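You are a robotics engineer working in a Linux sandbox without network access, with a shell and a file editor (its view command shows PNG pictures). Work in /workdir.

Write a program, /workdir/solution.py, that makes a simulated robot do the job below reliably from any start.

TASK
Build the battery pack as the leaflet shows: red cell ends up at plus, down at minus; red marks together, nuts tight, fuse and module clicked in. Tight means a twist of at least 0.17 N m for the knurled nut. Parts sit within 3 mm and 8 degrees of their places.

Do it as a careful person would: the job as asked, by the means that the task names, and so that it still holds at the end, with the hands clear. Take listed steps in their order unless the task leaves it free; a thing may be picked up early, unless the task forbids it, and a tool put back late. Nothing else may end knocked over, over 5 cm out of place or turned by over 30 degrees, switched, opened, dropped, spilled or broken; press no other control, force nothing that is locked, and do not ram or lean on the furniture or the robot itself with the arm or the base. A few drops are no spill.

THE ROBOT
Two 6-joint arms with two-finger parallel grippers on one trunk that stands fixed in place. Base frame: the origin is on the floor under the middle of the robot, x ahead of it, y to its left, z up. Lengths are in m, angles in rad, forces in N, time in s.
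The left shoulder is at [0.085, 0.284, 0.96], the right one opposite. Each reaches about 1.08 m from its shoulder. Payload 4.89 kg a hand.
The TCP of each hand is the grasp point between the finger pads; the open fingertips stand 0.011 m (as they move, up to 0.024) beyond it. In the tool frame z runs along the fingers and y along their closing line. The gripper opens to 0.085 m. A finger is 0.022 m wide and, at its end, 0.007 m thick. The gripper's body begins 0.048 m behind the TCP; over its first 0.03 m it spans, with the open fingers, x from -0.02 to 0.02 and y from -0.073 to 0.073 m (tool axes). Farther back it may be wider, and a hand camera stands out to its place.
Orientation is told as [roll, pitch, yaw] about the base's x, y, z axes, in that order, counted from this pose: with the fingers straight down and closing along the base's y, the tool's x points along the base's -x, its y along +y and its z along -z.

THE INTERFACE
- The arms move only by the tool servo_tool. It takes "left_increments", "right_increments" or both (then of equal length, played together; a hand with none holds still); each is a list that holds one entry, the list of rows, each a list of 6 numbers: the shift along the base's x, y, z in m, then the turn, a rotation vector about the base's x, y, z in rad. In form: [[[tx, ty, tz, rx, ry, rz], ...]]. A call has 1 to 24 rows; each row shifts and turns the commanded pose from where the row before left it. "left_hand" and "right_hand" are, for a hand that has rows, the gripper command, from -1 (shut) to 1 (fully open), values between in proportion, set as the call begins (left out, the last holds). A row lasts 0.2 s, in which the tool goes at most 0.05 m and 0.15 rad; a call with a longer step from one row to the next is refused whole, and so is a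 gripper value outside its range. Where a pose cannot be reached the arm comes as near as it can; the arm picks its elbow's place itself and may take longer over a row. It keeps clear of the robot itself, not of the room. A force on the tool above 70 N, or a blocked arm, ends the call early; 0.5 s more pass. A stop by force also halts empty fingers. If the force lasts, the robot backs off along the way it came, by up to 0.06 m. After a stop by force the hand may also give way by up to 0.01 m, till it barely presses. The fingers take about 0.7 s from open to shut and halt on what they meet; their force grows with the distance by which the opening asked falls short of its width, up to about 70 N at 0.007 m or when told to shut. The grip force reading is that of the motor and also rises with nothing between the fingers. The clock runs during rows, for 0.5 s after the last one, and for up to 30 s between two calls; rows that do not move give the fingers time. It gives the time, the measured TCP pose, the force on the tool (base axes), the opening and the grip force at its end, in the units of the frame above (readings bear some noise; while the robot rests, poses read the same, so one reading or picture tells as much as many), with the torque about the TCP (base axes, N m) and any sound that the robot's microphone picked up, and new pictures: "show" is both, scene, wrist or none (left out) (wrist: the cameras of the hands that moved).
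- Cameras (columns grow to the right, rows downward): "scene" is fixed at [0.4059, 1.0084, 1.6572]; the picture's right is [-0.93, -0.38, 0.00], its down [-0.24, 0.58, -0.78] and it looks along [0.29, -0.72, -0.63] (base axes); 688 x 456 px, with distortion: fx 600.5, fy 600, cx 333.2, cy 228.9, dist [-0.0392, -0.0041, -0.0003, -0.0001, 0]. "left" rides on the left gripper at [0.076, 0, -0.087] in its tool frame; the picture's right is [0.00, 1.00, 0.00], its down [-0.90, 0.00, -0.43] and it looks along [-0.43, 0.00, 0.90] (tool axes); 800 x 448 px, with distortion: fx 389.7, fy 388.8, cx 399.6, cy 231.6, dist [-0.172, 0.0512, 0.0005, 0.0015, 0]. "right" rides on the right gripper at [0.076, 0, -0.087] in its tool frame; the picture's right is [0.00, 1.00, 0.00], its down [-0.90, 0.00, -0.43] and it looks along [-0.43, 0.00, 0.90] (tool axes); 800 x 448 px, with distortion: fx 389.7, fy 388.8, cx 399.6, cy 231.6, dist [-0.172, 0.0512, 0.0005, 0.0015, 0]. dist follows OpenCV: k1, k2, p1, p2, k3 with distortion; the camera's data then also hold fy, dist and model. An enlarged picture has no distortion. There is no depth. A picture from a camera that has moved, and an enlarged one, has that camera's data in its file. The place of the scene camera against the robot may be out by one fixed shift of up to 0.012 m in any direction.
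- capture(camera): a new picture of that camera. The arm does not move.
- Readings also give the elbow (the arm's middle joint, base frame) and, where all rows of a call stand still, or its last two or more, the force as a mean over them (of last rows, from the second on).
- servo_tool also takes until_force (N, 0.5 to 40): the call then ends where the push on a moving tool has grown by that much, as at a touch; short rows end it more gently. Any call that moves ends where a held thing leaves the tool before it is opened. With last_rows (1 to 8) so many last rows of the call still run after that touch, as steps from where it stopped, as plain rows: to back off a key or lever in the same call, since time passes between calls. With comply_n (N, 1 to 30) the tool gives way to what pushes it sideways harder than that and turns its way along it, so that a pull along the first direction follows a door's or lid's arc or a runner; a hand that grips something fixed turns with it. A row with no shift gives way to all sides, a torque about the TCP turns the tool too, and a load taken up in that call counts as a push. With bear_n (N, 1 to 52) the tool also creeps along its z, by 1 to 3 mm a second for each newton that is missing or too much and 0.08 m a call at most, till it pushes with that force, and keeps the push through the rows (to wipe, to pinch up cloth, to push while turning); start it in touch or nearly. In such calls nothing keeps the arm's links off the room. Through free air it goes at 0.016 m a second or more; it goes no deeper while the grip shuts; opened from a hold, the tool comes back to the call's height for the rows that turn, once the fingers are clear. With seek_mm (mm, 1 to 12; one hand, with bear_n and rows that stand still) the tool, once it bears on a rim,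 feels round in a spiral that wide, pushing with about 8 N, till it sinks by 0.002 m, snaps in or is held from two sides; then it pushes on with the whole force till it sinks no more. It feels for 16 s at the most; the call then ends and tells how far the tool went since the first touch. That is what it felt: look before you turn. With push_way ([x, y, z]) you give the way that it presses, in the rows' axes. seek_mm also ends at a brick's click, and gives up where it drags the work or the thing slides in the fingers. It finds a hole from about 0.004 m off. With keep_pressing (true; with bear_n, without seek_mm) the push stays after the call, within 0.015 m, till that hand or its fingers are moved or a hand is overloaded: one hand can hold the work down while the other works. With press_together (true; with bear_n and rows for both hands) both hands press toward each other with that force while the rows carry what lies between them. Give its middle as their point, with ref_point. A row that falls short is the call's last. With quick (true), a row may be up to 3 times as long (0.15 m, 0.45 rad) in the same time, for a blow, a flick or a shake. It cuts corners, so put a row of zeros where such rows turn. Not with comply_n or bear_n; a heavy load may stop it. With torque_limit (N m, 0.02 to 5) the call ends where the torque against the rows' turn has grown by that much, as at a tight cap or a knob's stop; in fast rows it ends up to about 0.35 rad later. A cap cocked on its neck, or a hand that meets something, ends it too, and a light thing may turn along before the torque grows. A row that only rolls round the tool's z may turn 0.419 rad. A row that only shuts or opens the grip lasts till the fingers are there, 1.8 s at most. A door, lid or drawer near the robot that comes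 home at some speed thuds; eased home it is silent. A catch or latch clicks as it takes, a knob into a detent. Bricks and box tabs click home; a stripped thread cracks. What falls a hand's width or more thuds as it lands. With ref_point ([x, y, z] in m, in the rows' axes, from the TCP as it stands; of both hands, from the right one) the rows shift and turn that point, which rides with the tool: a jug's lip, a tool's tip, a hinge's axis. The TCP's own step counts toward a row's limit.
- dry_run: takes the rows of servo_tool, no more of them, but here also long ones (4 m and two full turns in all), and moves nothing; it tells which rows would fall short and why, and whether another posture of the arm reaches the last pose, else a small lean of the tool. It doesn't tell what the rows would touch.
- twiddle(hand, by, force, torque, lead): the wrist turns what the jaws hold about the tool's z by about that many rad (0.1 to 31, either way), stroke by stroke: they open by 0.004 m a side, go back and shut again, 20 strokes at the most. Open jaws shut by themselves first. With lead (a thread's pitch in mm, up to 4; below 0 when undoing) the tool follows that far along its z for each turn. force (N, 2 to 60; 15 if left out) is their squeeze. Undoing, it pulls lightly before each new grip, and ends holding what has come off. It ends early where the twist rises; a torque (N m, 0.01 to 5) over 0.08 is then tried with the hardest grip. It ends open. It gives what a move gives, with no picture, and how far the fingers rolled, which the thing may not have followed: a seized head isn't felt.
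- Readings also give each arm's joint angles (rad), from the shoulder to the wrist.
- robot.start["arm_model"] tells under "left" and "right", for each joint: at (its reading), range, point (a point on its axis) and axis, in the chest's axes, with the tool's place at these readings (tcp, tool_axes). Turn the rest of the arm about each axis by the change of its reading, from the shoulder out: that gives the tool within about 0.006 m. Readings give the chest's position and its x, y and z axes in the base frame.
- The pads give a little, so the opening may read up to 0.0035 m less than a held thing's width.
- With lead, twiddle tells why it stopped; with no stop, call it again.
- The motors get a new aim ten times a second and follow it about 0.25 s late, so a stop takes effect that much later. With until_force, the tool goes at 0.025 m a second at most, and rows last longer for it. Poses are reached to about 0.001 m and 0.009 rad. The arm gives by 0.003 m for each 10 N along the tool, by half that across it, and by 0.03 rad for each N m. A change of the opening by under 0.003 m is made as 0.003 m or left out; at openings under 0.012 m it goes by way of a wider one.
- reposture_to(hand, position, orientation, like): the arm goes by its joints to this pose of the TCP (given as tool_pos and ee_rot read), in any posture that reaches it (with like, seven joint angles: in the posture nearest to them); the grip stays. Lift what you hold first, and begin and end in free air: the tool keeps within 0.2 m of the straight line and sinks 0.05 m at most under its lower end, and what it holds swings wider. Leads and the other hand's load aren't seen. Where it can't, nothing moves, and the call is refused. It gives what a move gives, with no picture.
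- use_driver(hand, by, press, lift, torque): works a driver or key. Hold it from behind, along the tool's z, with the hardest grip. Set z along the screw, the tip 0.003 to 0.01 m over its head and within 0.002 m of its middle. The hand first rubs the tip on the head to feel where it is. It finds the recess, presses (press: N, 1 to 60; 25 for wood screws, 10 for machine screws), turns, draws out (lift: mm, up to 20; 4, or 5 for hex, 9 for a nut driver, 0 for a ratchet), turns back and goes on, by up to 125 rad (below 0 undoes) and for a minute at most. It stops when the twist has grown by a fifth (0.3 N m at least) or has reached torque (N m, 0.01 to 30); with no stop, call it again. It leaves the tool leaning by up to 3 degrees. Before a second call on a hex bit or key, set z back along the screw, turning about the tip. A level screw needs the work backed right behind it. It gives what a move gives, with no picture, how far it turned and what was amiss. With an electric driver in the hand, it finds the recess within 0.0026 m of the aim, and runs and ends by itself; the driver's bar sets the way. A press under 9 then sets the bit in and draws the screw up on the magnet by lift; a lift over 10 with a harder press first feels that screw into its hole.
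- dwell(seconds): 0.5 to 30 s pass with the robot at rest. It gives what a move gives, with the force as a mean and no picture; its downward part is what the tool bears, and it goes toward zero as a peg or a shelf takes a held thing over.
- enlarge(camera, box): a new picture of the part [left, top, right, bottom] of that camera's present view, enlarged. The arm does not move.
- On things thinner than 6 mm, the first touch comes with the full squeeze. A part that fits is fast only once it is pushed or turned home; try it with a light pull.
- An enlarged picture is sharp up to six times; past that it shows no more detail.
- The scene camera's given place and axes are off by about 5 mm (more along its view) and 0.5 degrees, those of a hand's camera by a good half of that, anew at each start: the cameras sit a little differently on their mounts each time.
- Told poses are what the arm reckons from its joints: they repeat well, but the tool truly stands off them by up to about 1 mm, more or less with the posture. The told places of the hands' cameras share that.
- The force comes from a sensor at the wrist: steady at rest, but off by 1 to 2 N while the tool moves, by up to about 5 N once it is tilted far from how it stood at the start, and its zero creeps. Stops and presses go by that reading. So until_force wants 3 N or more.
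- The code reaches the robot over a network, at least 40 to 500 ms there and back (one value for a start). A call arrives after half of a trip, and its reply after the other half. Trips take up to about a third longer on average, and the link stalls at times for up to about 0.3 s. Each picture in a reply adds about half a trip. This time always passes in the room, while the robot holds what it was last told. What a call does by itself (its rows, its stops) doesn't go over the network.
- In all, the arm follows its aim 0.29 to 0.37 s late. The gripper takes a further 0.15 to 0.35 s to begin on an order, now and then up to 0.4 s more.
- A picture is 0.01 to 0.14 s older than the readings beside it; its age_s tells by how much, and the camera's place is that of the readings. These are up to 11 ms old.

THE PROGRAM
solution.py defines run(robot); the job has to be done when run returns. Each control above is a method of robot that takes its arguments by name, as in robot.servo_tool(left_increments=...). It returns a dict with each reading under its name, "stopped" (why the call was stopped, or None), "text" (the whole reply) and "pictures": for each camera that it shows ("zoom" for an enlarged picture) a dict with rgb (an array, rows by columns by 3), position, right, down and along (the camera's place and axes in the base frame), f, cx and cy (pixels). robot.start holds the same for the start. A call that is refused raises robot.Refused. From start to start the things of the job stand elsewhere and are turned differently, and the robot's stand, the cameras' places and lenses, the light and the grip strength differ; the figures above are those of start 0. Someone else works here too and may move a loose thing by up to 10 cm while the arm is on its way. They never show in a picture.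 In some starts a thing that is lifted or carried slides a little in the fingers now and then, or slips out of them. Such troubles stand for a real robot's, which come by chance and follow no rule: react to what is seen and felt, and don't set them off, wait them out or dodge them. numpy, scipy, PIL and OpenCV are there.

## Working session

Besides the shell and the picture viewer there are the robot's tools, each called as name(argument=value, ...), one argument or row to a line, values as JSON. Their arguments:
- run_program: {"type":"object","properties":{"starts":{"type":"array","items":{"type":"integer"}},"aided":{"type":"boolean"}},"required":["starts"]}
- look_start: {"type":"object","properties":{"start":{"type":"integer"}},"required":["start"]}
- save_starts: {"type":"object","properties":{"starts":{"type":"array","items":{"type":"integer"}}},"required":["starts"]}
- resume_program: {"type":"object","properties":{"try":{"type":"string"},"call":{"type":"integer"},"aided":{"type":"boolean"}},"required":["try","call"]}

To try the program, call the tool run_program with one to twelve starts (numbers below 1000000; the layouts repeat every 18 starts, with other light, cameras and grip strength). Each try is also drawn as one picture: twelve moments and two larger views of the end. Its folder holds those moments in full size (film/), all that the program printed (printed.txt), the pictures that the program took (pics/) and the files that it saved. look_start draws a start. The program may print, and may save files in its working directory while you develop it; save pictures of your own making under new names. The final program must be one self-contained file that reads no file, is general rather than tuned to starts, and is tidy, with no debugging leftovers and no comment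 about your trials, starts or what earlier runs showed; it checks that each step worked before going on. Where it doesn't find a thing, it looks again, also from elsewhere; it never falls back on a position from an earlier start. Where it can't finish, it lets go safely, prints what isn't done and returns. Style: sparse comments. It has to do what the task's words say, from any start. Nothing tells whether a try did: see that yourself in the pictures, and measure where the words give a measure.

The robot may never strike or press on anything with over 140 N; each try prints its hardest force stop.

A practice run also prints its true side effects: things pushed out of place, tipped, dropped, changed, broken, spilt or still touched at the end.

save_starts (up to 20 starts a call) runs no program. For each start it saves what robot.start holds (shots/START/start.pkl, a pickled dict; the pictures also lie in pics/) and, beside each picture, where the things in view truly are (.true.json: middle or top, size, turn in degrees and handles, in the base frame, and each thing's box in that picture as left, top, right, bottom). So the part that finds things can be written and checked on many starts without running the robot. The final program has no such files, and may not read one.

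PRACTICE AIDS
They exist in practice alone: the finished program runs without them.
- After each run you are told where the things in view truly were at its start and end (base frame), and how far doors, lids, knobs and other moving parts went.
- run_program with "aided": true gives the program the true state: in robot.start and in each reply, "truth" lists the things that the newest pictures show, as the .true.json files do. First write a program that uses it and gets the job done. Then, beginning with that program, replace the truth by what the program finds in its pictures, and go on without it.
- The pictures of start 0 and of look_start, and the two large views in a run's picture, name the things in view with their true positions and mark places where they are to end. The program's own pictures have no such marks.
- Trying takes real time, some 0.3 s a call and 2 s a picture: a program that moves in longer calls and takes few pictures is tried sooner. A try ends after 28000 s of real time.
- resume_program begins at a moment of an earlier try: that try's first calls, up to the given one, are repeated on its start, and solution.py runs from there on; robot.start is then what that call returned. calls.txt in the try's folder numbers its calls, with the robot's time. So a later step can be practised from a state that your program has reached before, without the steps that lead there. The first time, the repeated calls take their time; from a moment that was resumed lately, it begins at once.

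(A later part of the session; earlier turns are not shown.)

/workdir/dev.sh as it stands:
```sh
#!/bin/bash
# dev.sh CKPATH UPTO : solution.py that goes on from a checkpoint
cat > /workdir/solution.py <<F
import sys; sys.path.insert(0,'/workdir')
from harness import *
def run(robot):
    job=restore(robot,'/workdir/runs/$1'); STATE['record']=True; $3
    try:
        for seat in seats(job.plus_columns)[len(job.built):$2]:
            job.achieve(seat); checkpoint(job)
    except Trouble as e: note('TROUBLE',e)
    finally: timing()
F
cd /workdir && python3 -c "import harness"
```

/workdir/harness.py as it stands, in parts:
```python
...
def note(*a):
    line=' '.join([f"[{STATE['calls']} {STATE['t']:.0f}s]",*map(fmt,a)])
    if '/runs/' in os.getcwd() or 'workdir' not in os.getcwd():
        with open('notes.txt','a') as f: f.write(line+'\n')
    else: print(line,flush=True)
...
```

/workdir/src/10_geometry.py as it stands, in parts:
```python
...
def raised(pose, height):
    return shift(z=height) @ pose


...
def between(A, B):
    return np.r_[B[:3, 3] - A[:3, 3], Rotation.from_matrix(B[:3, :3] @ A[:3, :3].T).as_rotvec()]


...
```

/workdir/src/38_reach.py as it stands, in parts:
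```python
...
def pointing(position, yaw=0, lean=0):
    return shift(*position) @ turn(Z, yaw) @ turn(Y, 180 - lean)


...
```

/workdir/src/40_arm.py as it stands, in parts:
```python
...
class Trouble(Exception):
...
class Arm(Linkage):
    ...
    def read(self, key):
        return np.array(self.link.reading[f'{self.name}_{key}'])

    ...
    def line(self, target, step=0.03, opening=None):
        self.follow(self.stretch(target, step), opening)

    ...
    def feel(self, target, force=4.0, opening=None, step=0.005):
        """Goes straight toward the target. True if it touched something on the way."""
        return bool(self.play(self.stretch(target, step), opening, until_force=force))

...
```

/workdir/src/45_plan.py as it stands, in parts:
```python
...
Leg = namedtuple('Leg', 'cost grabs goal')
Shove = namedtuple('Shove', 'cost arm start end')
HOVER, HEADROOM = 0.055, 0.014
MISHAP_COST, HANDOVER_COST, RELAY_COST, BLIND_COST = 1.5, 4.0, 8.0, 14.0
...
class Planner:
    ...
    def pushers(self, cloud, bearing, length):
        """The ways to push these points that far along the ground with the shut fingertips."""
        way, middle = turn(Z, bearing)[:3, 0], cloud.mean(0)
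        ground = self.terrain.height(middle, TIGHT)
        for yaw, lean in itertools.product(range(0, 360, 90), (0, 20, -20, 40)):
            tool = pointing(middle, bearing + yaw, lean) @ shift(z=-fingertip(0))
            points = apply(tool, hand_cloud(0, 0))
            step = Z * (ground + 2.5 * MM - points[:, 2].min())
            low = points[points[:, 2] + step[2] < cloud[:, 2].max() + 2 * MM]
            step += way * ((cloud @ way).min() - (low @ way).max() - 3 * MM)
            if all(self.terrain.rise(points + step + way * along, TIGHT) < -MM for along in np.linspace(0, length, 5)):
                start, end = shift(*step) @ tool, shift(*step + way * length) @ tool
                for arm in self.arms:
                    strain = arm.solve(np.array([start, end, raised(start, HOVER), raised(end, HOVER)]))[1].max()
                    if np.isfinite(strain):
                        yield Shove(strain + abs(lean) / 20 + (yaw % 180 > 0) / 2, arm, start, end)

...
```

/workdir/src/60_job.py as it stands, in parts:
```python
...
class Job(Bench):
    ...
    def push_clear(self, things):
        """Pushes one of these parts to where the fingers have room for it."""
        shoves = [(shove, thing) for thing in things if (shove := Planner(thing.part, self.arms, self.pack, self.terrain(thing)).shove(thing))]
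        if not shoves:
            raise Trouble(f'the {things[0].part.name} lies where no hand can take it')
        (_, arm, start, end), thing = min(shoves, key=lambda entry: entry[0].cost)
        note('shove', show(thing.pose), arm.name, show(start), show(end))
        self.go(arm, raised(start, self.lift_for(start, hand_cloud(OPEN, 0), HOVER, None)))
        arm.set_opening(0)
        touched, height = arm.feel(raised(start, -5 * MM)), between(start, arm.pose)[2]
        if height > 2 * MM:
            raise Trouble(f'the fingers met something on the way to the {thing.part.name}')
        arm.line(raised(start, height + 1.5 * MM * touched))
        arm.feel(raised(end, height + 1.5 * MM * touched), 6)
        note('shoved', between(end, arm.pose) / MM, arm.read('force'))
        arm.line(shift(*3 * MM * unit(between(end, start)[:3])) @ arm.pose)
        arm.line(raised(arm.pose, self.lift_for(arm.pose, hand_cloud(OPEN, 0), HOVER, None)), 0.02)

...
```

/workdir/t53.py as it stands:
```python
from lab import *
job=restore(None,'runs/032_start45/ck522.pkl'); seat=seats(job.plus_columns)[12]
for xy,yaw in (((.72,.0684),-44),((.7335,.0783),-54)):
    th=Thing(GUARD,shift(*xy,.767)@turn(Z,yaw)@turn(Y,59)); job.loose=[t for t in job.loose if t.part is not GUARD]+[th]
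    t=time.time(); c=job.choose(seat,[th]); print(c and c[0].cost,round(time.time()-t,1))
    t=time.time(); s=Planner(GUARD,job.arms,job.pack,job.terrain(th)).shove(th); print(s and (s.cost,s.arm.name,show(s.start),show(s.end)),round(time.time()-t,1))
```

```bash
cd /workdir && python3 - <<'E'
import re
p='src/45_plan.py'; s=open(p).read()
s=s.replace("Shove = namedtuple('Shove', 'cost arm start end')","Shove = namedtuple('Shove', 'cost arm bearing start end')")
s=s.replace("for yaw, lean in itertools.product(range(0, 360, 90), (0, 20, -20, 40)):\n            tool = pointing(middle","for yaw, lean in [*itertools.product(range(0, 360, 90), (0, 20, -20)), (0, 40)]:\n            tool = pointing(middle")
s=s.replace("yield Shove(strain + abs(lean) / 20 + (yaw % 180 > 0) / 2, arm, start, end)","yield Shove(strain + abs(lean) / 20 + (yaw % 180 > 0) / 2 + RELAY_COST * arm.mishaps[bearing], arm, bearing, start, end)")
open(p,'w').write(s)
p='src/60_job.py'; s=open(p).read()
s=s.replace("(_, arm, start, end), thing = min(shoves","(_, arm, bearing, start, end), thing = min(shoves")
old=s[s.index("        touched, height = arm.feel(raised(start, -5 * MM))"):s.index("        note('shoved'")]
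new='''        height = between(start, arm.pose)[2] + 1.5 * MM if arm.feel(raised(start, -5 * MM)) else 0
        if height > 3.5 * MM:
            arm.mishaps[bearing] += 1
            raise Trouble(f'the fingers met something on the way to the {thing.part.name}')
        arm.line(raised(start, height))
        arm.mishaps[bearing] += arm.feel(raised(end, height), 6)
'''
s=s.replace(old,new)
open(p,'w').write(s)
E
cat src/40_arm.py; python3 t53.py
```

```text
# ---------------------------------------------------------------- the arms

class Trouble(Exception):
    pass


class Link:
    """The robot and its newest readings."""

    def __init__(self, robot):
        self.robot, self.reading = robot, dict(robot.start)

    def call(self, control, **arguments):
        try:
            reply = getattr(self.robot, control)(**arguments)
        except self.robot.Refused as refusal:
            raise Trouble(f'{control} was refused: {refusal}')
        self.reading.update(reply)
        return reply


class Arm(Linkage):
    def __init__(self, link, name):
        super().__init__(name)
        self.link = link
        self.correction = np.eye(4)
        self.lens = View(link.reading['pictures'][name])
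        self.mount = inverse(self.pose) @ self.lens.told
        self.aim = self.pose
        self.held = self.hold = self.grasp = None
        self.mishaps = Counter()

    def read(self, key):
        return np.array(self.link.reading[f'{self.name}_{key}'])

    @property
    def pose(self):
        pose = shift(*self.read('tool_pos') + self.bias)
        pose[:3, :3] = Rotation.from_euler('xyz', self.read('ee_rot')).as_matrix()
        return pose @ turn(Y, 180)

    @property
    def joints(self):
        return np.delete(self.read('joint angles'), 2)

    @property
    def opening(self):
        return float(self.read('gripper_width')) / MM

    def play(self, poses, opening=None, **options):
        """Steers the commanded pose through these poses. Gives the reason if that was stopped."""
        if opening is not None:
            options[f'{self.name}_hand'] = float(np.clip(opening / 42.5 - 1, -1, 1))
        for first in range(0, len(poses), 24):
            stretch = [self.aim, *poses[first:first + 24]]
            rows = [between(a, b).round(6).tolist() for a, b in zip(stretch, stretch[1:])]
            stopped = self.link.call('servo_tool', **{f'{self.name}_increments': [rows]}, **options)['stopped']
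            # Readings scatter round the commanded pose, so they only nudge its estimate.
            miss = between(stretch[-1], self.pose)
            self.aim = self.pose if stopped or np.linalg.norm(miss[:3]) > 1.5 * MM else nudge(stretch[-1], 0.3 * miss)
            if stopped:
                return stopped

    def follow(self, poses, opening=None):
        stopped = self.play([*poses, poses[-1]], opening)
        if stopped:
            raise Trouble(f'the {self.name} arm was stopped: {stopped}')
        if distance(self.pose, poses[-1]) > 0.01:
            raise Trouble(f'the {self.name} arm fell short')

    def stretch(self, target, step):
        way = between(self.aim, target)
        count = int(max(np.linalg.norm(way[:3]) / step, np.linalg.norm(way[3:]) / (3 * step))) + 1
        return [nudge(self.aim, way * k / count) for k in range(1, count + 1)]

    def line(self, target, step=0.03, opening=None):
        self.follow(self.stretch(target, step), opening)

    def settle(self, target):
        """The arm ignores very small steps, so it takes up the last bit with a hop."""
        for _ in range(3):
            miss = between(self.pose, target)
            if np.linalg.norm(miss[:2]) < 0.3 * MM and np.linalg.norm(miss[3:]) < 0.006:
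                break
            self.aim = self.pose
            self.follow([raised(target, 3 * MM), target])

    def feel(self, target, force=4.0, opening=None, step=0.005):
        """Goes straight toward the target. True if it touched something on the way."""
        return bool(self.play(self.stretch(target, step), opening, until_force=force))

    def set_opening(self, width):
        self.play([self.aim], width)

    def bear(self, force, rows, **options):
        reply = self.link.call('servo_tool', **{f'{self.name}_increments': [[[0.0] * 6] * rows]}, bear_n=force, push_way=[0, 0, -1], **options)
        note('  bear', force, between(self.aim, self.pose) / MM, self.read('force'), reply.get('heard'), str(reply['stopped'])[30:90])
        self.aim = self.pose
        return reply.get('heard')

    def push(self, force, rows=2, **options):
        """Bears down with this force and eases off again. Gives the lowest pose and what was heard."""
        heard, loaded = self.bear(force, rows, **options), self.pose
        for _ in range(3):
            if self.read('force')[2] < 8:
                break
            self.bear(4, rows, comply_n=2)
        return min(loaded, self.pose, key=lambda pose: pose[2, 3]), heard

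    def roll_left(self, pose, way):
        """How many degrees the wrist can still roll from this pose, about the tool's z (way 1) or against it (way -1)."""
        return np.degrees(ROLL_END + way * self.side * self.solve(pose)[0][5])

    def roll(self, way, opening=None, step=23, pivot=np.eye(4), **options):
        """Sets the fingers, then rolls the wrist as far as it goes."""
        degrees = way * self.roll_left(self.aim, way)
        angles = np.linspace(0, degrees, int(abs(degrees) / step) + 2)
        return self.play([self.aim @ pivot @ turn(Z, a) @ inverse(pivot) for a in angles], opening, **options)

    def sweep(self, start, end):
        """Joint angles from start to end, close enough for one row each."""
        count = 1
        while True:
            joints = np.linspace(start, end, count + 1)
            poses = self.chain(joints)[0]
            steps = np.array([between(a, b) for a, b in zip(poses, poses[1:])])
            excess = max(np.linalg.norm(steps[:, :3], axis=1).max() / 0.046, np.linalg.norm(steps[:, 3:], axis=1).max() / 0.138)
            if excess <= 1:
                return joints[1:]
            count = max(count + 1, int(count * excess))

    def cloud(self):
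        opening = max(round(self.opening), 0)
        if self.held is None:
            return hand_cloud(OPEN, min(opening, OPEN))[::3]
        return np.vstack([hand_cloud(opening, opening)[::3], apply(self.grasp, self.held.part.cloud)])

    def route(self, target, terrain, other, berth=0.015):
        """Poses that lead to the target over everything on the bench and clear of the other arm, if there are any."""
        goal, strain = self.solve(target)
        if not np.isfinite(strain):
            raise Trouble(f'a pose is out of the {self.name} arm\'s reach')
        own = self.cloud()
        theirs = cKDTree(np.vstack([apply(other.pose, other.cloud()), skin(other.chain(other.joints)[1])]))

        def room(joints):
            pose, balls = self.chain(joints)
            points = np.vstack([apply(pose, own), skin(balls)])
            return min(-terrain.rise(points, WIDE), theirs.query(points[::4], distance_upper_bound=berth + 0.02)[0].min() - berth)

        needed = min(0.008, room(self.joints) - 0.002, max(room(goal) - 0.002, 0))
        for height, back in ((0, 0), (0.03, 0), (0.06, 0), (0.1, 0), (0.15, 0), (0.06, 0.12), (0.15, 0.2)):
            aside = shift(-back, self.side * back, height)
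            stops = [self.solve(self.within_reach(aside @ pose))[0] for pose in (self.pose, target) if height]
            stops = [self.joints, *stops, goal]
            path = np.vstack([self.sweep(a, b) for a, b in zip(stops, stops[1:])])
            halves = (path + np.vstack([stops[0], path[:-1]])) / 2
            if all(room(joints) >= needed for joints in np.vstack([path, halves])):
                return self.chain(path)[0]

    def travel(self, poses):
        if poses is None:
            raise Trouble(f'there is no free way for the {self.name} arm')
        self.follow(poses, OPEN if self.held is None else None)

    def facing(self, point, yaw, lean, reach):
        """The tool's pose from which its camera looks at a point from this far."""
        tool = pointing(point, yaw, lean)
        camera = tool @ self.mount
        return shift(*point - camera[:3, 3] - reach * camera[:3, 2]) @ tool

    def view(self, picture):
        picture = dict(picture, position=np.array(picture['position']) + self.bias)
        return View(picture, self.correction, [(finger_pieces(self.opening * MM), self.pose)])

    def look(self):
        return self.view(self.link.call('capture', camera=self.name)['pictures'][self.name])

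    def look_at(self, points):
        """An enlarged picture that takes in these points."""
        pixels = np.clip(self.lens.project(points, self.pose @ self.mount @ self.correction), 0, self.lens.size)
        low, high = pixels.min(0), pixels.max(0)
        half = self.lens.size / 2 * np.clip(((high - low + 30) / self.lens.size).max(), 1 / 6, 1)
        middle = np.clip((low + high) / 2, half, self.lens.size - half)
        area = np.r_[middle - half, middle + half].astype(int).tolist()
        return self.view(self.link.call('enlarge', camera=self.name, box=area)['pictures']['zoom'])
None 0.7
(np.float64(-5.942211626157533), 'left', '0.7590,0.1365,0.7759/180/-120', '0.7490,0.1191,0.7759/180/-120') 0.6
None 0.6
(np.float64(-10.92379153606547), 'left', '0.8128,0.1148,0.7782/160/120', '0.7522,0.0798,0.7782/160/120') 0.9
```

```bash
cd /workdir && python3 - <<'E'
p='src/60_job.py'; s=open(p).read()
s=s.replace("        height = between(start, arm.pose)[2] + 1.5 * MM if arm.feel(raised(start, -5 * MM)) else 0\n","        touched = arm.feel(raised(start, -5 * MM))\n        height = (between(start, arm.pose)[2] + 1.5 * MM) * touched\n")
open(p,'w').write(s)
E
./dev.sh 032_start45/ck522.pkl 13 "import harness; harness.ATTEMPTS=1; job.surveyed=False; STATE['calls']=605"; cat solution.py | head -30
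```

```text
import sys; sys.path.insert(0,'/workdir')
from harness import *
def run(robot):
    job=restore(robot,'/workdir/runs/032_start45/ck522.pkl'); STATE['record']=True; import harness; harness.ATTEMPTS=1; job.surveyed=False; STATE['calls']=605
    try:
        for seat in seats(job.plus_columns)[len(job.built):13]:
            job.achieve(seat); checkpoint(job)
    except Trouble as e: note('TROUBLE',e)
    finally: timing()
```

resume_program(
  try="032_start45",
  call=605,
)

```text
start 45: the program ran to its end; ended at 1458 s after 85 calls; force stops 0; side effects: pack board is still touched; pack guard1 is still touched; picture: runs/038_start45/film.png
truly, at the start (base frame, m): battery cell middle [0.65, 0.29, 0.785], turned -115.0 degrees; battery cell middle [0.65, 0.235, 0.785], turned -90.0 degrees; battery cell middle [0.65, 0.18, 0.785], turned -65.0 degrees; battery cell middle [0.618, 0.028, 0.785], turned 158.0 degrees; battery cell middle [0.71, 0.29, 0.785], turned -90.0 degrees; battery cell middle [0.71, 0.235, 0.785], turned -65.0 degrees; battery cell middle [0.71, 0.18, 0.785], turned -115.0 degrees; battery cell middle [0.702, 0.085, 0.785], turned -45.0 degrees; nylon sleeve middle [0.807, 0.277, 0.763], turned 59.0 degrees; side guard middle [0.861, -0.195, 0.788], turned -90.0 degrees; nylon sleeve middle [0.697, 0.337, 0.763], turned -147.0 degrees; side guard middle [0.861, -0.325, 0.788], turned -90.0 degrees; cell spacer middle [0.785, -0.26, 0.768], turned -90.0 degrees; contact plate middle [0.668, -0.26, 0.768], turned -90.0 degrees; knurled nut middle [0.607, 0.237, 0.756], turned 159.0 degrees; knurled nut middle [0.779, 0.346, 0.756], turned -70.0 degrees
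truly, at the end (base frame, m): battery cell middle [0.758, -0.069, 0.789], turned -87.0 degrees; battery cell middle [0.758, 0.009, 0.789], turned 44.0 degrees; battery cell middle [0.758, -0.043, 0.789], turned -124.0 degrees; battery cell middle [0.802, -0.069, 0.789], turned 67.0 degrees; battery cell middle [0.802, -0.017, 0.789], turned 180.0 degrees; battery cell middle [0.758, -0.017, 0.789], turned 170.0 degrees; battery cell middle [0.802, 0.009, 0.789], turned -175.0 degrees; battery cell middle [0.802, -0.043, 0.789], turned -1.0 degrees; nylon sleeve middle [0.78, -0.098, 0.791], turned 58.0 degrees; side guard middle [0.82, -0.03, 0.789], turned -90.0 degrees; nylon sleeve middle [0.78, 0.038, 0.791], turned -148.0 degrees; side guard middle [0.701, 0.061, 0.77], turned -146.0 degrees; cell spacer middle [0.78, -0.03, 0.814], turned -90.0 degrees; contact plate middle [0.667, -0.26, 0.768], turned -90.0 degrees; knurled nut middle [0.607, 0.237, 0.756], turned 159.0 degrees; knurled nut middle [0.779, 0.346, 0.756], turned -70.0 degrees
While putting in the guard at x -40: the fingers missed the guard.
```

```bash
cd /workdir && cut -c1-260 runs/038_start45/notes.txt | tail -40; ls runs/038_start45 runs/038_start45/pics | tail -20
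```

```text
[626 1296s] spot nut 0.81 0.6070,0.2367,0.7549/1/-0
[626 1296s] spot nut 0.74 0.7789,0.3452,0.7552/2/0
[626 1296s] survey ((plate 0.6680,-0.2602,0.7567/0/-0) (guard 0.7195,0.0683,0.7674/59/-43) (fuse 0.6877,-0.1286,0.7535/90/-152) (module 0.8239,0.1653,0.7556/90/55) (nut 0.6070,0.2367,0.7549/1/-0) (nut 0.7789,0.3452,0.7552/2/0))
[626 1296s] shove 0.7195,0.0683,0.7690/59/-43 left 0.7583,0.1360,0.7759/180/-120 0.7483,0.1187,0.7759/180/-120
[631 1332s] shoved [-0.1  0.2 -0.9 -5.8 -0.1 -2.2] [-0.8 -0.7  0.5]
[655 1363s] spot nut 0.79 0.6072,0.2367,0.7551/1/-0
[655 1363s] spot nut 0.79 0.7790,0.3450,0.7551/2/-0
[655 1363s] survey ((plate 0.6677,-0.2605,0.7565/0/-0) (guard 0.7149,0.0645,0.7666/59/-44) (fuse 0.6875,-0.1287,0.7541/90/-152) (module 0.8239,0.1653,0.7556/90/56) (nut 0.6072,0.2367,0.7551/1/-0) (nut 0.7790,0.3450,0.7551/2/-0))
[655 1363s] shove 0.7149,0.0645,0.7687/59/-44 left 0.8044,0.0887,0.7759/180/105 0.7658,0.0784,0.7759/180/105
[660 1397s] shoved [-0.3  1.2 -1.2 -1.9 -0.5  2. ] [-0.4 -0.9  0.8]
[684 1427s] spot nut 0.80 0.6074,0.2369,0.7551/2/-0
[684 1427s] spot nut 0.82 0.7789,0.3454,0.7549/1/0
[684 1427s] survey ((plate 0.6679,-0.2605,0.7573/0/-0) (guard 0.6998,0.0625,0.7646/61/-57) (fuse 0.6872,-0.1288,0.7537/90/-151) (module 0.8240,0.1654,0.7552/90/56) (nut 0.6074,0.2369,0.7551/2/-0) (nut 0.7789,0.3454,0.7549/1/0))
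[684 1427s] plan guard at x -40 0.6998,0.0625,0.7682/61/-57 5.54 ((left 0 84 0.00) (right 0 9 13.60)) False
[686 1450s] confirm guard 0.64 [ 0.1 -0.   0.  -3.9 10.8  1.2]
[688 1455s] touched [ 0.5 -0.4 -5.6  2.8 -0.6 -3.1] [-1.1 -1.1  3.5]
[689 1456s] eased [ 0.5 -0.2 -5.8  3.9 -2.2 -3.1] [-0.9  0.4  1. ]
[690 1458s] closed 56.00 6.4 [-3.   2.  16.3]
[690 1458s] TROUBLE putting in the guard at x -40 the fingers missed the guard
[690 1458s] TROUBLE Gave up putting in the guard at x -40.
[690 1458s] REAL {'servo_tool': [54, 107, 362], 'capture': [31, 19, 0]} cpu 70
727_left.json
727_left.png
730_left.json
730_left.png
732_left.json
732_left.png
734_left.json
734_left.png
736_left.json
736_left.png
739_right.json
739_right.png
741_right.json
741_right.png
743_right.json
743_right.png
745_right.json
745_right.png
747_left.json
747_left.png
```

```bash
cd /workdir && cat t47.py; ls runs/038_start45/pics | grep png | tail -12; tail -12 runs/038_start45/calls.txt | cut -c1-200
```

```text
from lab import *
run=sys.argv[1]; ims=[]
for n in sys.argv[2:]:
    im=np.array(Image.open(pic_of(run,int(n))).convert('RGB')); ims.append(im)
sheet(ims,2,width=800)
715_right.png
725_left.png
727_left.png
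730_left.png
732_left.png
734_left.png
736_left.png
739_right.png
741_right.png
743_right.png
745_right.png
747_left.png
679 1423.0 s servo_tool
680 1423.1 s capture
681 1425.2 s servo_tool
682 1425.3 s capture
683 1426.9 s servo_tool
684 1427.0 s capture
685 1449.7 s servo_tool
686 1449.8 s capture
687 1451.2 s servo_tool
688 1455.0 s servo_tool
689 1456.1 s servo_tool
690 1457.6 s servo_tool
```

View /workdir/runs/038_start45/pics/747_left.png

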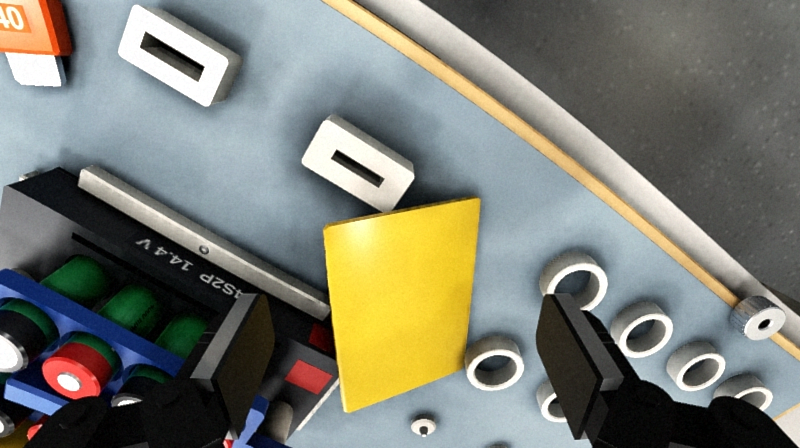

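```bash
cd /workdir && python3 build.py && sed -n 1,410p final.py
```

```text
undefined: set()
never used: {'row'}
unused in proposals {'row'}
2146 lines; longest 155
"""Builds the battery pack: cells, sleeves, spacer, guards, contact plate, nuts, fuse and module."""
import copy
import functools
import itertools
from collections import Counter, namedtuple

import cv2
import numpy as np
from scipy import ndimage
from scipy.spatial import ConvexHull, cKDTree
from scipy.spatial.transform import Rotation

MM = 0.001
X, Y, Z = np.eye(3)
HANDS = ('left', 'right')


# ---------------------------------------------------------------- poses (4 x 4 matrices)

def unit(v):
    return v / np.linalg.norm(v)


def shift(x=0.0, y=0.0, z=0.0):
    T = np.eye(4)
    T[:3, 3] = x, y, z
    return T


def turn(axis, degrees):
    T = np.eye(4)
    T[:3, :3] = Rotation.from_rotvec(np.radians(degrees) * np.asarray(axis, float)).as_matrix()
    return T


def frame(origin, x, z):
    T = np.eye(4)
    T[:3, 2] = unit(z)
    T[:3, 1] = unit(np.cross(z, x))
    T[:3, 0] = np.cross(T[:3, 1], T[:3, 2])
    T[:3, 3] = origin
    return T


def inverse(T):
    out = np.eye(4)
    out[:3, :3] = T[:3, :3].T
    out[:3, 3] = -T[:3, :3].T @ T[:3, 3]
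    return out


def apply(T, points):
    return points @ T[:3, :3].T + T[:3, 3]


def raised(pose, height):
    return shift(z=height) @ pose


def nudge(T, step):
    """T shifted by step[:3] and turned about its own origin by step[3:], both in the outer axes."""
    out = T.copy()
    out[:3, :3] = Rotation.from_rotvec(step[3:]).as_matrix() @ T[:3, :3]
    out[:3, 3] += step[:3]
    return out


def between(A, B):
    return np.r_[B[:3, 3] - A[:3, 3], Rotation.from_matrix(B[:3, :3] @ A[:3, :3].T).as_rotvec()]


def distance(A, B):
    return np.linalg.norm(A[:3, 3] - B[:3, 3])


def angle(a, b):
    return np.degrees(np.arccos(np.clip(unit(a) @ unit(b), -1, 1)))


# ---------------------------------------------------------------- shapes (sizes in mm)

class Piece:
    """A convex solid, or a flat marking that shows from the side it faces. A solid hides nothing within its slack."""

    def __init__(self, points, colour=None, facing=None, slack=0.5):
        self.points = np.asarray(points, float) * MM
        self.colour, self.facing, self.slack, self.planes = colour, facing, slack * MM, None
        self.centre = self.points.mean(0)
        self.radius = np.linalg.norm(self.points - self.centre, axis=1).max()
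        if facing is None:
            self.planes = np.unique(ConvexHull(self.points).equations.round(6), axis=0)

    def moved(self, pose):
        return Piece(apply(pose, self.points) / MM, self.colour, None if self.facing is None else pose[:3, :3] @ self.facing, self.slack / MM)

    def gap(self, points):
        return (points @ self.planes[:, :3].T + self.planes[:, 3]).max(-1)

    def hides(self, eye, points):
        start = self.planes[:, :3] @ eye + self.planes[:, 3] + self.slack
        end = points @ self.planes[:, :3].T + self.planes[:, 3] + self.slack
        with np.errstate(divide='ignore', invalid='ignore'):
            cut = start / (start - end)
        enter = np.where((start > 0) & (end <= 0), cut, 0).max(1)
        leave = np.where((start <= 0) & (end > 0), cut, 1).min(1)
        return (enter < leave) & ~((start > 0) & (end > 0)).any(1)


def box(x, y, z, colour=None, bevel=0.0, slack=0.5):
    corners = np.array(list(itertools.product(x, y, z)), float)
    inward = np.sign(corners.mean(0) - corners) * bevel
    return Piece(np.vstack([corners + inward * keep for keep in 1 - np.eye(3)]), colour, slack=slack)


def circle(x, y, radius, z, sides=28):
    a = np.arange(sides) * 2 * np.pi / sides
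    return np.c_[x + radius * np.cos(a), y + radius * np.sin(a), np.full(sides, z)]


def rod(x, y, radius, z, colour=None, bevel=0.0, sides=28):
    rings = [(radius - bevel, z[0]), (radius, z[0] + bevel), (radius, z[1] - bevel), (radius - bevel, z[1])]
    return Piece(np.vstack([circle(x, y, r, h, sides) for r, h in dict.fromkeys(rings)]), colour)


def disc(x, y, radius, z, colour, facing=Z):
    return Piece(circle(x, y, radius, z), colour, facing)


def patch(x, y, z, colour):
    return Piece([(a, b, z) for a in x for b in y], colour, Z)


def around(middle, half):
    return middle - half, middle + half


# ---------------------------------------------------------------- the kit (mm; the holder's top middle is the pack's origin)

MAT, TABLE = -28, -38
BOARD = (-179, 200), (-380, 380)
BENCH = (-195, 215), (-520, 560)
ROWS, COLUMNS, STUDS, SLOTS = (22, -22), (39, 13, -13, -39), (68, -68), (40, -40)
PLUS_COLUMNS = 39, -13


def surface(pieces, spacing=3 * MM):
    points = []
    for piece in pieces:
        if piece.planes is None:
            continue
        low, high = piece.points.min(0), piece.points.max(0)
        grid = np.stack(np.meshgrid(*[np.linspace(a, b, int((b - a) / spacing) + 2) for a, b in zip(low, high)]), -1).reshape(-1, 3)
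        gap = piece.gap(grid)
        grid, gap = grid[np.abs(gap) < spacing * 0.6], gap[np.abs(gap) < spacing * 0.6]
        normal = piece.planes[(grid @ piece.planes[:, :3].T + piece.planes[:, 3]).argmax(1), :3]
        points.append(grid - normal * gap[:, None])
    return np.vstack(points)


class Part:
    """pieces: its model. rests: how it may be found lying. settings: how it may be set down.
    probes: (colour, points) to find it by. twins: the turns that leave it the same; lookalikes: those that nearly do."""

    def __init__(self, name, pieces, rests=(), settings=(), probes=(), twins=(np.eye(4),), round_=False, lookalikes=()):
        self.name, self.pieces, self.rests, self.settings = name, pieces, rests, settings
        self.twins, self.round, self.lookalikes = list(twins), round_, lookalikes
        self.probes = [(colour, np.array(points, float) * MM) for colour, points in probes]
        self.cloud = surface(pieces)
        self.radius = np.linalg.norm(self.cloud, axis=1).max()


def grid_of(x, y, z):
    return list(itertools.product(x, y, z))


def rest(height, tilt=0):
    return shift(z=height * MM) @ turn(Y, tilt)


def leaning(half, slopes, about=np.eye(4)):
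    """The rests of a sheet with one edge on the ground."""
    return [rest(half * np.sin(np.radians(slope)) + 1.5, 90 - slope) @ about for slope in slopes]


def bored(radius, half, bore):
    ends = [(half, Z), (-half, -Z)]
    return [rod(0, 0, radius, (-half, half), 'any', 0.65)] + [disc(0, 0, r, z, 'any', way) for z, way in ends for r in (radius - 0.65, bore)]


def holder_pieces():
    pieces = [box((-47, 47), (-82, 82), (MAT, 0)), patch((-47, 47), (-82, 82), 0, 'any'), patch((-38, -22), (61, 79), 0, 'red')]
    pieces += [rod(0, y, 3, (0, 60), sides=12) for y in STUDS]
    pieces += [patch(around(x, 1.75), (-50.2, 50.2), 0, 'dark') for x in SLOTS]
    pieces += [disc(x, y, 12, 0, 'dark') for x in ROWS for y in COLUMNS]
    pieces += [patch((-1.8, 1.8), around(y, 7.6), 0, 'light') for y in COLUMNS]
    return pieces + [patch(x, around(y, 1.8), 0, 'light') for y in PLUS_COLUMNS for x in ((-7.6, -1.8), (1.8, 7.6))]


def fitting_pieces():
    pieces = [rod(x, y, 15.8, (MAT, MAT + 12), sides=12) for x in (-70, -130) for y in (155, 210, 265, 320)]
    for y in (155, 215, 270, 320):
        pieces += [rod(-5, y, 7.8, (MAT, MAT + 4), sides=12), rod(-5, y, 2.4, (MAT, MAT + 14), sides=6)]
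    pieces += [box((-136, -114), around(y, half), (MAT, MAT + 14)) for y, half in ((40, 20), (-40, 22))]
    pieces += [box((-38, 38), around(y, 4.5), (MAT, MAT + 10)) for y in (87, -87)]
    pieces += [box(around(x, 4.5), (-64, 64), (MAT, MAT + 10)) for x in (52, -52)]
    pieces += [box(x, around(y, 2), (MAT, MAT + 8)) for x in ((-35, 45), (-152, -72)) for y in (-205, -255)]
    return pieces + [box((73, 87), around(y + d, 6), (MAT, MAT + 14)) for y in (-165, -295) for d in (-33, 33)]


def plate_pieces():
    pieces = [box((-47, 47), (-82, 82), (0, 5), 'green'), box((-14.2, 14.2), (-38, 38), (5, 20)),
              patch((-14.2, 14.2), (-38, 38), 20, 'any'), box((25, 41), (-75, -57), (5, 12.5), 'yellow', 1.5),
              patch((-40, -24), (59, 77), 5, 'red'), patch((-1.6, 1.6), around(21, 10.15), 20, 'dark'),
              patch((-2.55, 2.55), around(-19, 12.15), 20, 'dark')]
    return pieces + [patch(around(x, 8.1), around(y, 21.1), 5, 'orange') for x in (28, -28) for y in (26, -26)]


def spacer_pieces():
    pieces = [box((-37.1, 37.1), (-56.1, 56.1), (0, 6.1), 'blue', slack=1.6), box((-6, 6), (-35, 35), (5, 18), None, 1.4),
              patch((-4.6, 4.6), (-33.6, 33.6), 18, 'any')]
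    for side in (1, -1):
        pieces += [box((-13.1, 13.1), (side * 56, side * 80.1), (0, 6.1), 'blue'), box((-13, 13), (side * 54, side * 58), (-0.7, 6.8)),
                   rod(0, side * 68, 7.4, (6, 19), 'any', 1), disc(0, side * 68, 3.4, 18.7, 'dark')]
    return pieces + [disc(x, y, 11.25, 4.8, 'any') for x in ROWS for y in COLUMNS]


def guard_pieces():
    """The sheet, and its corners as lines of their own: edge-on, nothing else tells where it ends."""
    corners = [box((-1, 1), around(y, 0.02), around(z, 0.02), 'any') for y in (50, -50) for z in (34.2, -34.2)]
    return [box((-1.5, 1.5), (-50, 50), (-35, 35), 'yellow'), *corners]


def blade(thick, wide):
    return Piece([(x, side * y, z) for x in (-thick, thick) for side in (1, -1) for y, z in ((wide, 0), (wide, -10.5), (wide - 1.5, -12))], 'any')


HALF_TURN = np.eye(4), turn(Z, 180)
ROUND = [turn(Z, a) for a in range(0, 360, 15)]
ROUND_AND_OVER = ROUND + [T @ turn(X, 180) for T in ROUND]

FITTINGS = Part('fittings', fitting_pieces())
HOLDER = Part('holder', holder_pieces(), [rest(-MAT)], (),
              [('red', grid_of((-34, -26), (65, 75), [0])), ('dark', grid_of((-34, 0, 34), (-75, -58, 56), [0])),
               ('light', grid_of([0], COLUMNS, [0]))])
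CELL = Part('cell', [rod(0, 0, 10.85, (25.5, 34), 'red', 0.8), rod(0, 0, 10.7, (-26.4, 25.5), 'green'), rod(0, 0, 10.7, (-34.8, -26.4), 'any', 0.8),
                     rod(0, 0, 4, (34, 35)), disc(0, 0, 4, 35.1, 'light'), disc(0, 0, 7.8, -35.2, 'light', -Z)],
            [rest(35), rest(10.5, 90), rest(35, 180)], [rest(35), rest(10.5, 90), rest(35, 180)],
            [('cell', grid_of([0], [0], (20, 8, -8, -20))), ('red', circle(0, 0, 6.5, 32, 6))], ROUND, True)
SLEEVE = Part('sleeve', bored(7.5, 13, 4.3), [rest(13), rest(7.5, 90)], [rest(13), rest(7.5, 90)], (), ROUND_AND_OVER, True)
NUT = Part('nut', bored(11.5, 6, 4.1), [rest(6), rest(11.5, 90), rest(10, 22), rest(10, 42)], [rest(6), rest(11.5, 90), rest(6, 180)], (), ROUND, True)
SPACER = Part('spacer', spacer_pieces(), [rest(6)], [rest(0)],
              [('blue', grid_of([0], (-76, -50, -25, 0, 25, 50, 76), [6]) + grid_of((-32, 32), (-52, -26, 0, 26, 52), [6])),
               ('not blue', grid_of((-22, 22), (-68, -39, -13, 13, 39, 68), [6]))], HALF_TURN)
GUARD = Part('guard', guard_pieces(), [rest(38), rest(1.5, 90), *leaning(35, (15, 30, 45, 60, 75)), *leaning(50, (15, 30), turn(X, 90))],
             [rest(1.5, 90)],
             [('yellow', grid_of([0], (-45, -15, 15, 45), (-15, 8, 31))),
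              ('not yellow', grid_of([0], (-56, 56), (-15, 8, 31)) + grid_of([0], (-30, 0, 30), (-42, 42)))],
             [A @ B for A in HALF_TURN for B in (np.eye(4), turn(X, 180))])
PLATE = Part('plate', plate_pieces(), [rest(7)], [rest(0)],
             [('green', grid_of((-42, -12, 12), (-76, -54), [5]) + grid_of((-12, 12, 42), (54, 76), [5]) + grid_of((-42, 42), (-25, 0, 25), [5])),
              ('orange', grid_of((-30, 30), (-42, -12, 12, 42), [5])), ('red', grid_of((-35, -29), (64, 72), [5]))])
FUSE = Part('fuse', [box((-5, 5), (-14.5, 14.5), (0, 21), 'orange', 1.8), blade(1.5, 10)], [rest(5, 90)], [rest(5, 90)],
            [('orange', grid_of([0], (-11.5, 11.5), (3, 10.5, 18))), ('pale', grid_of([0], (-6, 0, 6), (-5, -9))),
             ('not orange', grid_of([0], (-20, 20), (4, 17)) + grid_of([0], (-9, 9), (-6, 26)))],
            lookalikes=[shift(z=21 * MM) @ turn(X, 180)])
MODULE = Part('module', [box((-6, 6), (-17, 17), (8, 32), 'purple', 1.8), box((-6, 6), (-15, 15), (0, 8), 'any', 1), blade(2, 12)],
              [rest(6, 90)], [rest(6, 90)],
              [('purple', grid_of([0], (-14, 14), (11, 20, 29))), ('pale', grid_of([0], (-8, 0, 8), (2, -8))),
               ('not purple', grid_of([0], (-23, 23), (12, 28)) + grid_of([0], (-10, 10), (1, 38)))],
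              lookalikes=[shift(z=40 * MM) @ turn(X, 180)])


# ---------------------------------------------------------------- the gripper

OPEN = 85


def fingertip(opening):
    return 0.0243 - 0.0572 * (1 - np.sqrt(1 - ((opening / 2 - 0.005) / 0.0572) ** 2))


def gripper_boxes(opening, shut_to=None):
    """Boxes (low and high corners, tool frame) round the hand while its opening goes to shut_to."""
    wide, narrow = opening / MM / 2, (opening if shut_to is None else shut_to) / MM / 2
    tip, back = fingertip(2 * narrow * MM) / MM, fingertip(opening) / MM
    finger = [(11, narrow, wide + 7, back - 38, tip), (8, narrow + 7, wide + 13, back - 38, tip - 5),
              (19.5, narrow, wide + 14, back - 52, tip - 38), (14, narrow + 13, wide + 31, back - 56, tip - 37),
              (19.5, 0.75 * narrow, max(wide + 32, 50), back - 70, tip - 54)]
    boxes = [((-x, min(s * a, s * b), z0), (x, max(s * a, s * b), z1)) for x, a, b, z0, z1 in finger for s in (1, -1)]
    boxes += [((-20, -64 - wide / 4, -100), (20, 64 + wide / 4, -48)), ((-38, -38, -170), (38, 38, -98)),
              ((-58, -17, -121), (-30, 17, -83)), ((30, -15, -126), (100, 15, -80))]
    return np.array(boxes) * MM


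def hand_pieces(opening):
    return [box(*(corners / MM + [[-0.7], [0.7]]).T) for corners in gripper_boxes(opening)]


def finger_pieces(opening):
    return hand_pieces(opening)[:10]


def finger_strips(opening):
    """The grey flanks of the fingertips, which face the hand's camera."""
    half, tip = opening / MM / 2, fingertip(opening) / MM
    return [Piece(grid_of([10.8], (side * (half + 1.8), side * (half + 6.95)), (tip - 35.4, tip - 1.3)), 'light', X) for side in (1, -1)]
PLAIN, PLUGS = (SLEEVE, NUT), (FUSE, MODULE)


@functools.cache
def hand_cloud(opening, shut_to):
    boxes = gripper_boxes(opening * MM, shut_to * MM)
    points = [surface([box(*(corners / MM).T)], 4 * MM) for corners in boxes]
    return np.vstack(points).astype(np.float32)


class Hold:
    """A way to hold a part: the tool's pose in its frame, leaning about the closing line."""

    def __init__(self, width, lean, x, z, cost=0.0, over=False, about=np.eye(4), passing=False):
        self.width, self.lean, self.passing = width, lean, passing
        self.cost = cost + (lean / 60) ** 2 * (not passing)
        self.pose = (about @ shift(x * MM, 0, z * MM) @ turn(Y, 180 - lean) @ turn(Z, 180 * over)
                     @ shift(z=-fingertip(width * MM)))


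def leaning_holds(width, leans, low, half=np.inf, cost=0.0, about=np.eye(4)):
    """Holds whose pads reach down to low along the part's axis, and less than half past that axis."""
    holds = []
    for lean in leans:
        sin, cos = np.sin(np.radians(lean)), np.cos(np.radians(lean))
        x = 6 * sin if lean < 40 else min(6 * sin, half - 1.3 - 11 * cos)
        holds += [Hold(width, lean, x, low + 11 * abs(sin), cost, over, about) for over in (False, True)]
    return holds


def side_holds(width, x, heights, cost=1.0, passing=False):
    return [Hold(width, 90, x, z, cost + abs(z) / 50, over, passing=passing) for z in heights for over in (False, True)]


def blade_holds(width, half, middle):
    holds = side_holds(width, half - 1.3, [middle - 3])
    for lean, over in itertools.product((30, 45, 60), (False, True)):
        sin, cos = np.sin(np.radians(lean)), np.cos(np.radians(lean))
        holds.append(Hold(width, lean, half - 1.1 - 11 * cos, middle + (lean - 45) / 5 - 11 * sin, 0, over))
    return holds


def spare_holds(width, depths, middle, offsets, about=np.eye(4), leans=(90, 65, 115, 45, 135)):
    """Shallow, slanting or off-centre holds on a lying part: good enough to get it out of a tight spot."""
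    holds = []
    for lean, (rank, x), offset, over in itertools.product(leans, enumerate(depths), offsets, (False, True)):
        cos = np.cos(np.radians(lean))
        cost = 6 + 3 * rank + abs(offset) / 3 + 2 * abs(cos) - (lean / 60) ** 2
        holds += [Hold(width, lean, x - 11 * abs(cos), middle + offset - 12 * cos, cost, over, about)] if not rank or lean == 90 else []
    return holds


def endways(middle):
    return shift(z=middle * MM) @ turn(X, 90)


def mirrored(hold):
    other = copy.copy(hold)
    other.pose = FLIPPED @ hold.pose
    return other


def either_end(holds):
    return holds + [mirrored(hold) for hold in holds]


ACROSS, FLIPPED = turn(Z, 90), turn(X, 180)
LEANS = 0, 15, 30, 45, 60
HOLDS = {
    CELL: either_end(leaning_holds(21, LEANS, 15, 10.5)) + side_holds(21, 6, [0], passing=True) + side_holds(21, 6, [-23, 23]),
    SLEEVE: leaning_holds(15, LEANS[:2], -2, 7.5) + leaning_holds(15, LEANS[2:], -7, 7.5) + side_holds(15, 5, [0]),
    NUT: either_end(leaning_holds(23, [0], -3.5) + leaning_holds(23, LEANS[1:], -4.8, 11.5)) + side_holds(23, 6, [0]),
    SPACER: leaning_holds(74, LEANS[:3], -3, about=ACROSS) + leaning_holds(12, LEANS[:4], 8, cost=1, about=ACROSS),
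    GUARD: (leaning_holds(3, LEANS[:4], 22, about=ACROSS)
            + [Hold(70, 0, y, 0.5, 1, over, turn(Y, 90) @ ACROSS, True) for y in (-32, 32) for over in (False, True)]),
    PLATE: leaning_holds(28.4, (0, 15, -15, 30, -30, 45, -45), 7, about=ACROSS),
    FUSE: blade_holds(29, 5, 13),
    MODULE: blade_holds(34, 6, 27),
}
SPARE_HOLDS = {
    CELL: spare_holds(21, (7, 3), 0, (0, -15, 15, -30, 30)) + spare_holds(70, (7, 3), 0, [0], endways(0), [90]),
    SLEEVE: (spare_holds(15, (6, 3), 0, (0, 7, 14)) + spare_holds(26, (6, 2), 0, (0, -7, 7), endways(0), [90])
             + [Hold(15, 0, x, z, 6 + abs(x) / 3) for x in (0, -6, 6) for z in (-2, 4)]),
    NUT: (spare_holds(23, (8, 3), 0, (0, -6, 6, -10, 10)) + spare_holds(12, (6, -3), 0, (0, -8, 8), endways(0), [90])
          + either_end([Hold(23, 0, x, z, 6 + abs(x) / 3 + z) for x in (0, -6, 6) for z in (-3.5, 0)])),
    SPACER: [],
    GUARD: spare_holds(70, [0.5], 0, range(-42, 43, 14), endways(0), (90, 70, 110)),
    PLATE: [],
    FUSE: spare_holds(29, (3.7, 0.2), 10.5, (0, -6, 6, -12, 12)) + spare_holds(33, [3.7], 0, (0, -6, 6, -12, 12), endways(4.5)),
    MODULE: spare_holds(34, (4.7, 0.5), 20, (0, -7, 7, -14, 14)) + spare_holds(44, [4.7], 0, (0, -7, 7, -14, 14), endways(10)),
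}


# ---------------------------------------------------------------- pictures and model fitting

CONTRAST = {name: np.array(weights, np.float32) for name, weights in {
    'light': (.33, .33, .33), 'dark': (-.33, -.33, -.33), 'red': (.8, -.6, -.2), 'green': (-.7, 1, -.3),
    'blue': (-.9, 0, .9), 'yellow': (.4, .4, -.8), 'orange': (.8, -.2, -.6), 'purple': (.3, -.9, .6)}.items()}


class View:
    def __init__(self, picture, correction=np.eye(4), blockers=()):
        self.rgb = np.ascontiguousarray(picture['rgb'])
        self.told = frame(picture['position'], picture['right'], picture['along'])
```

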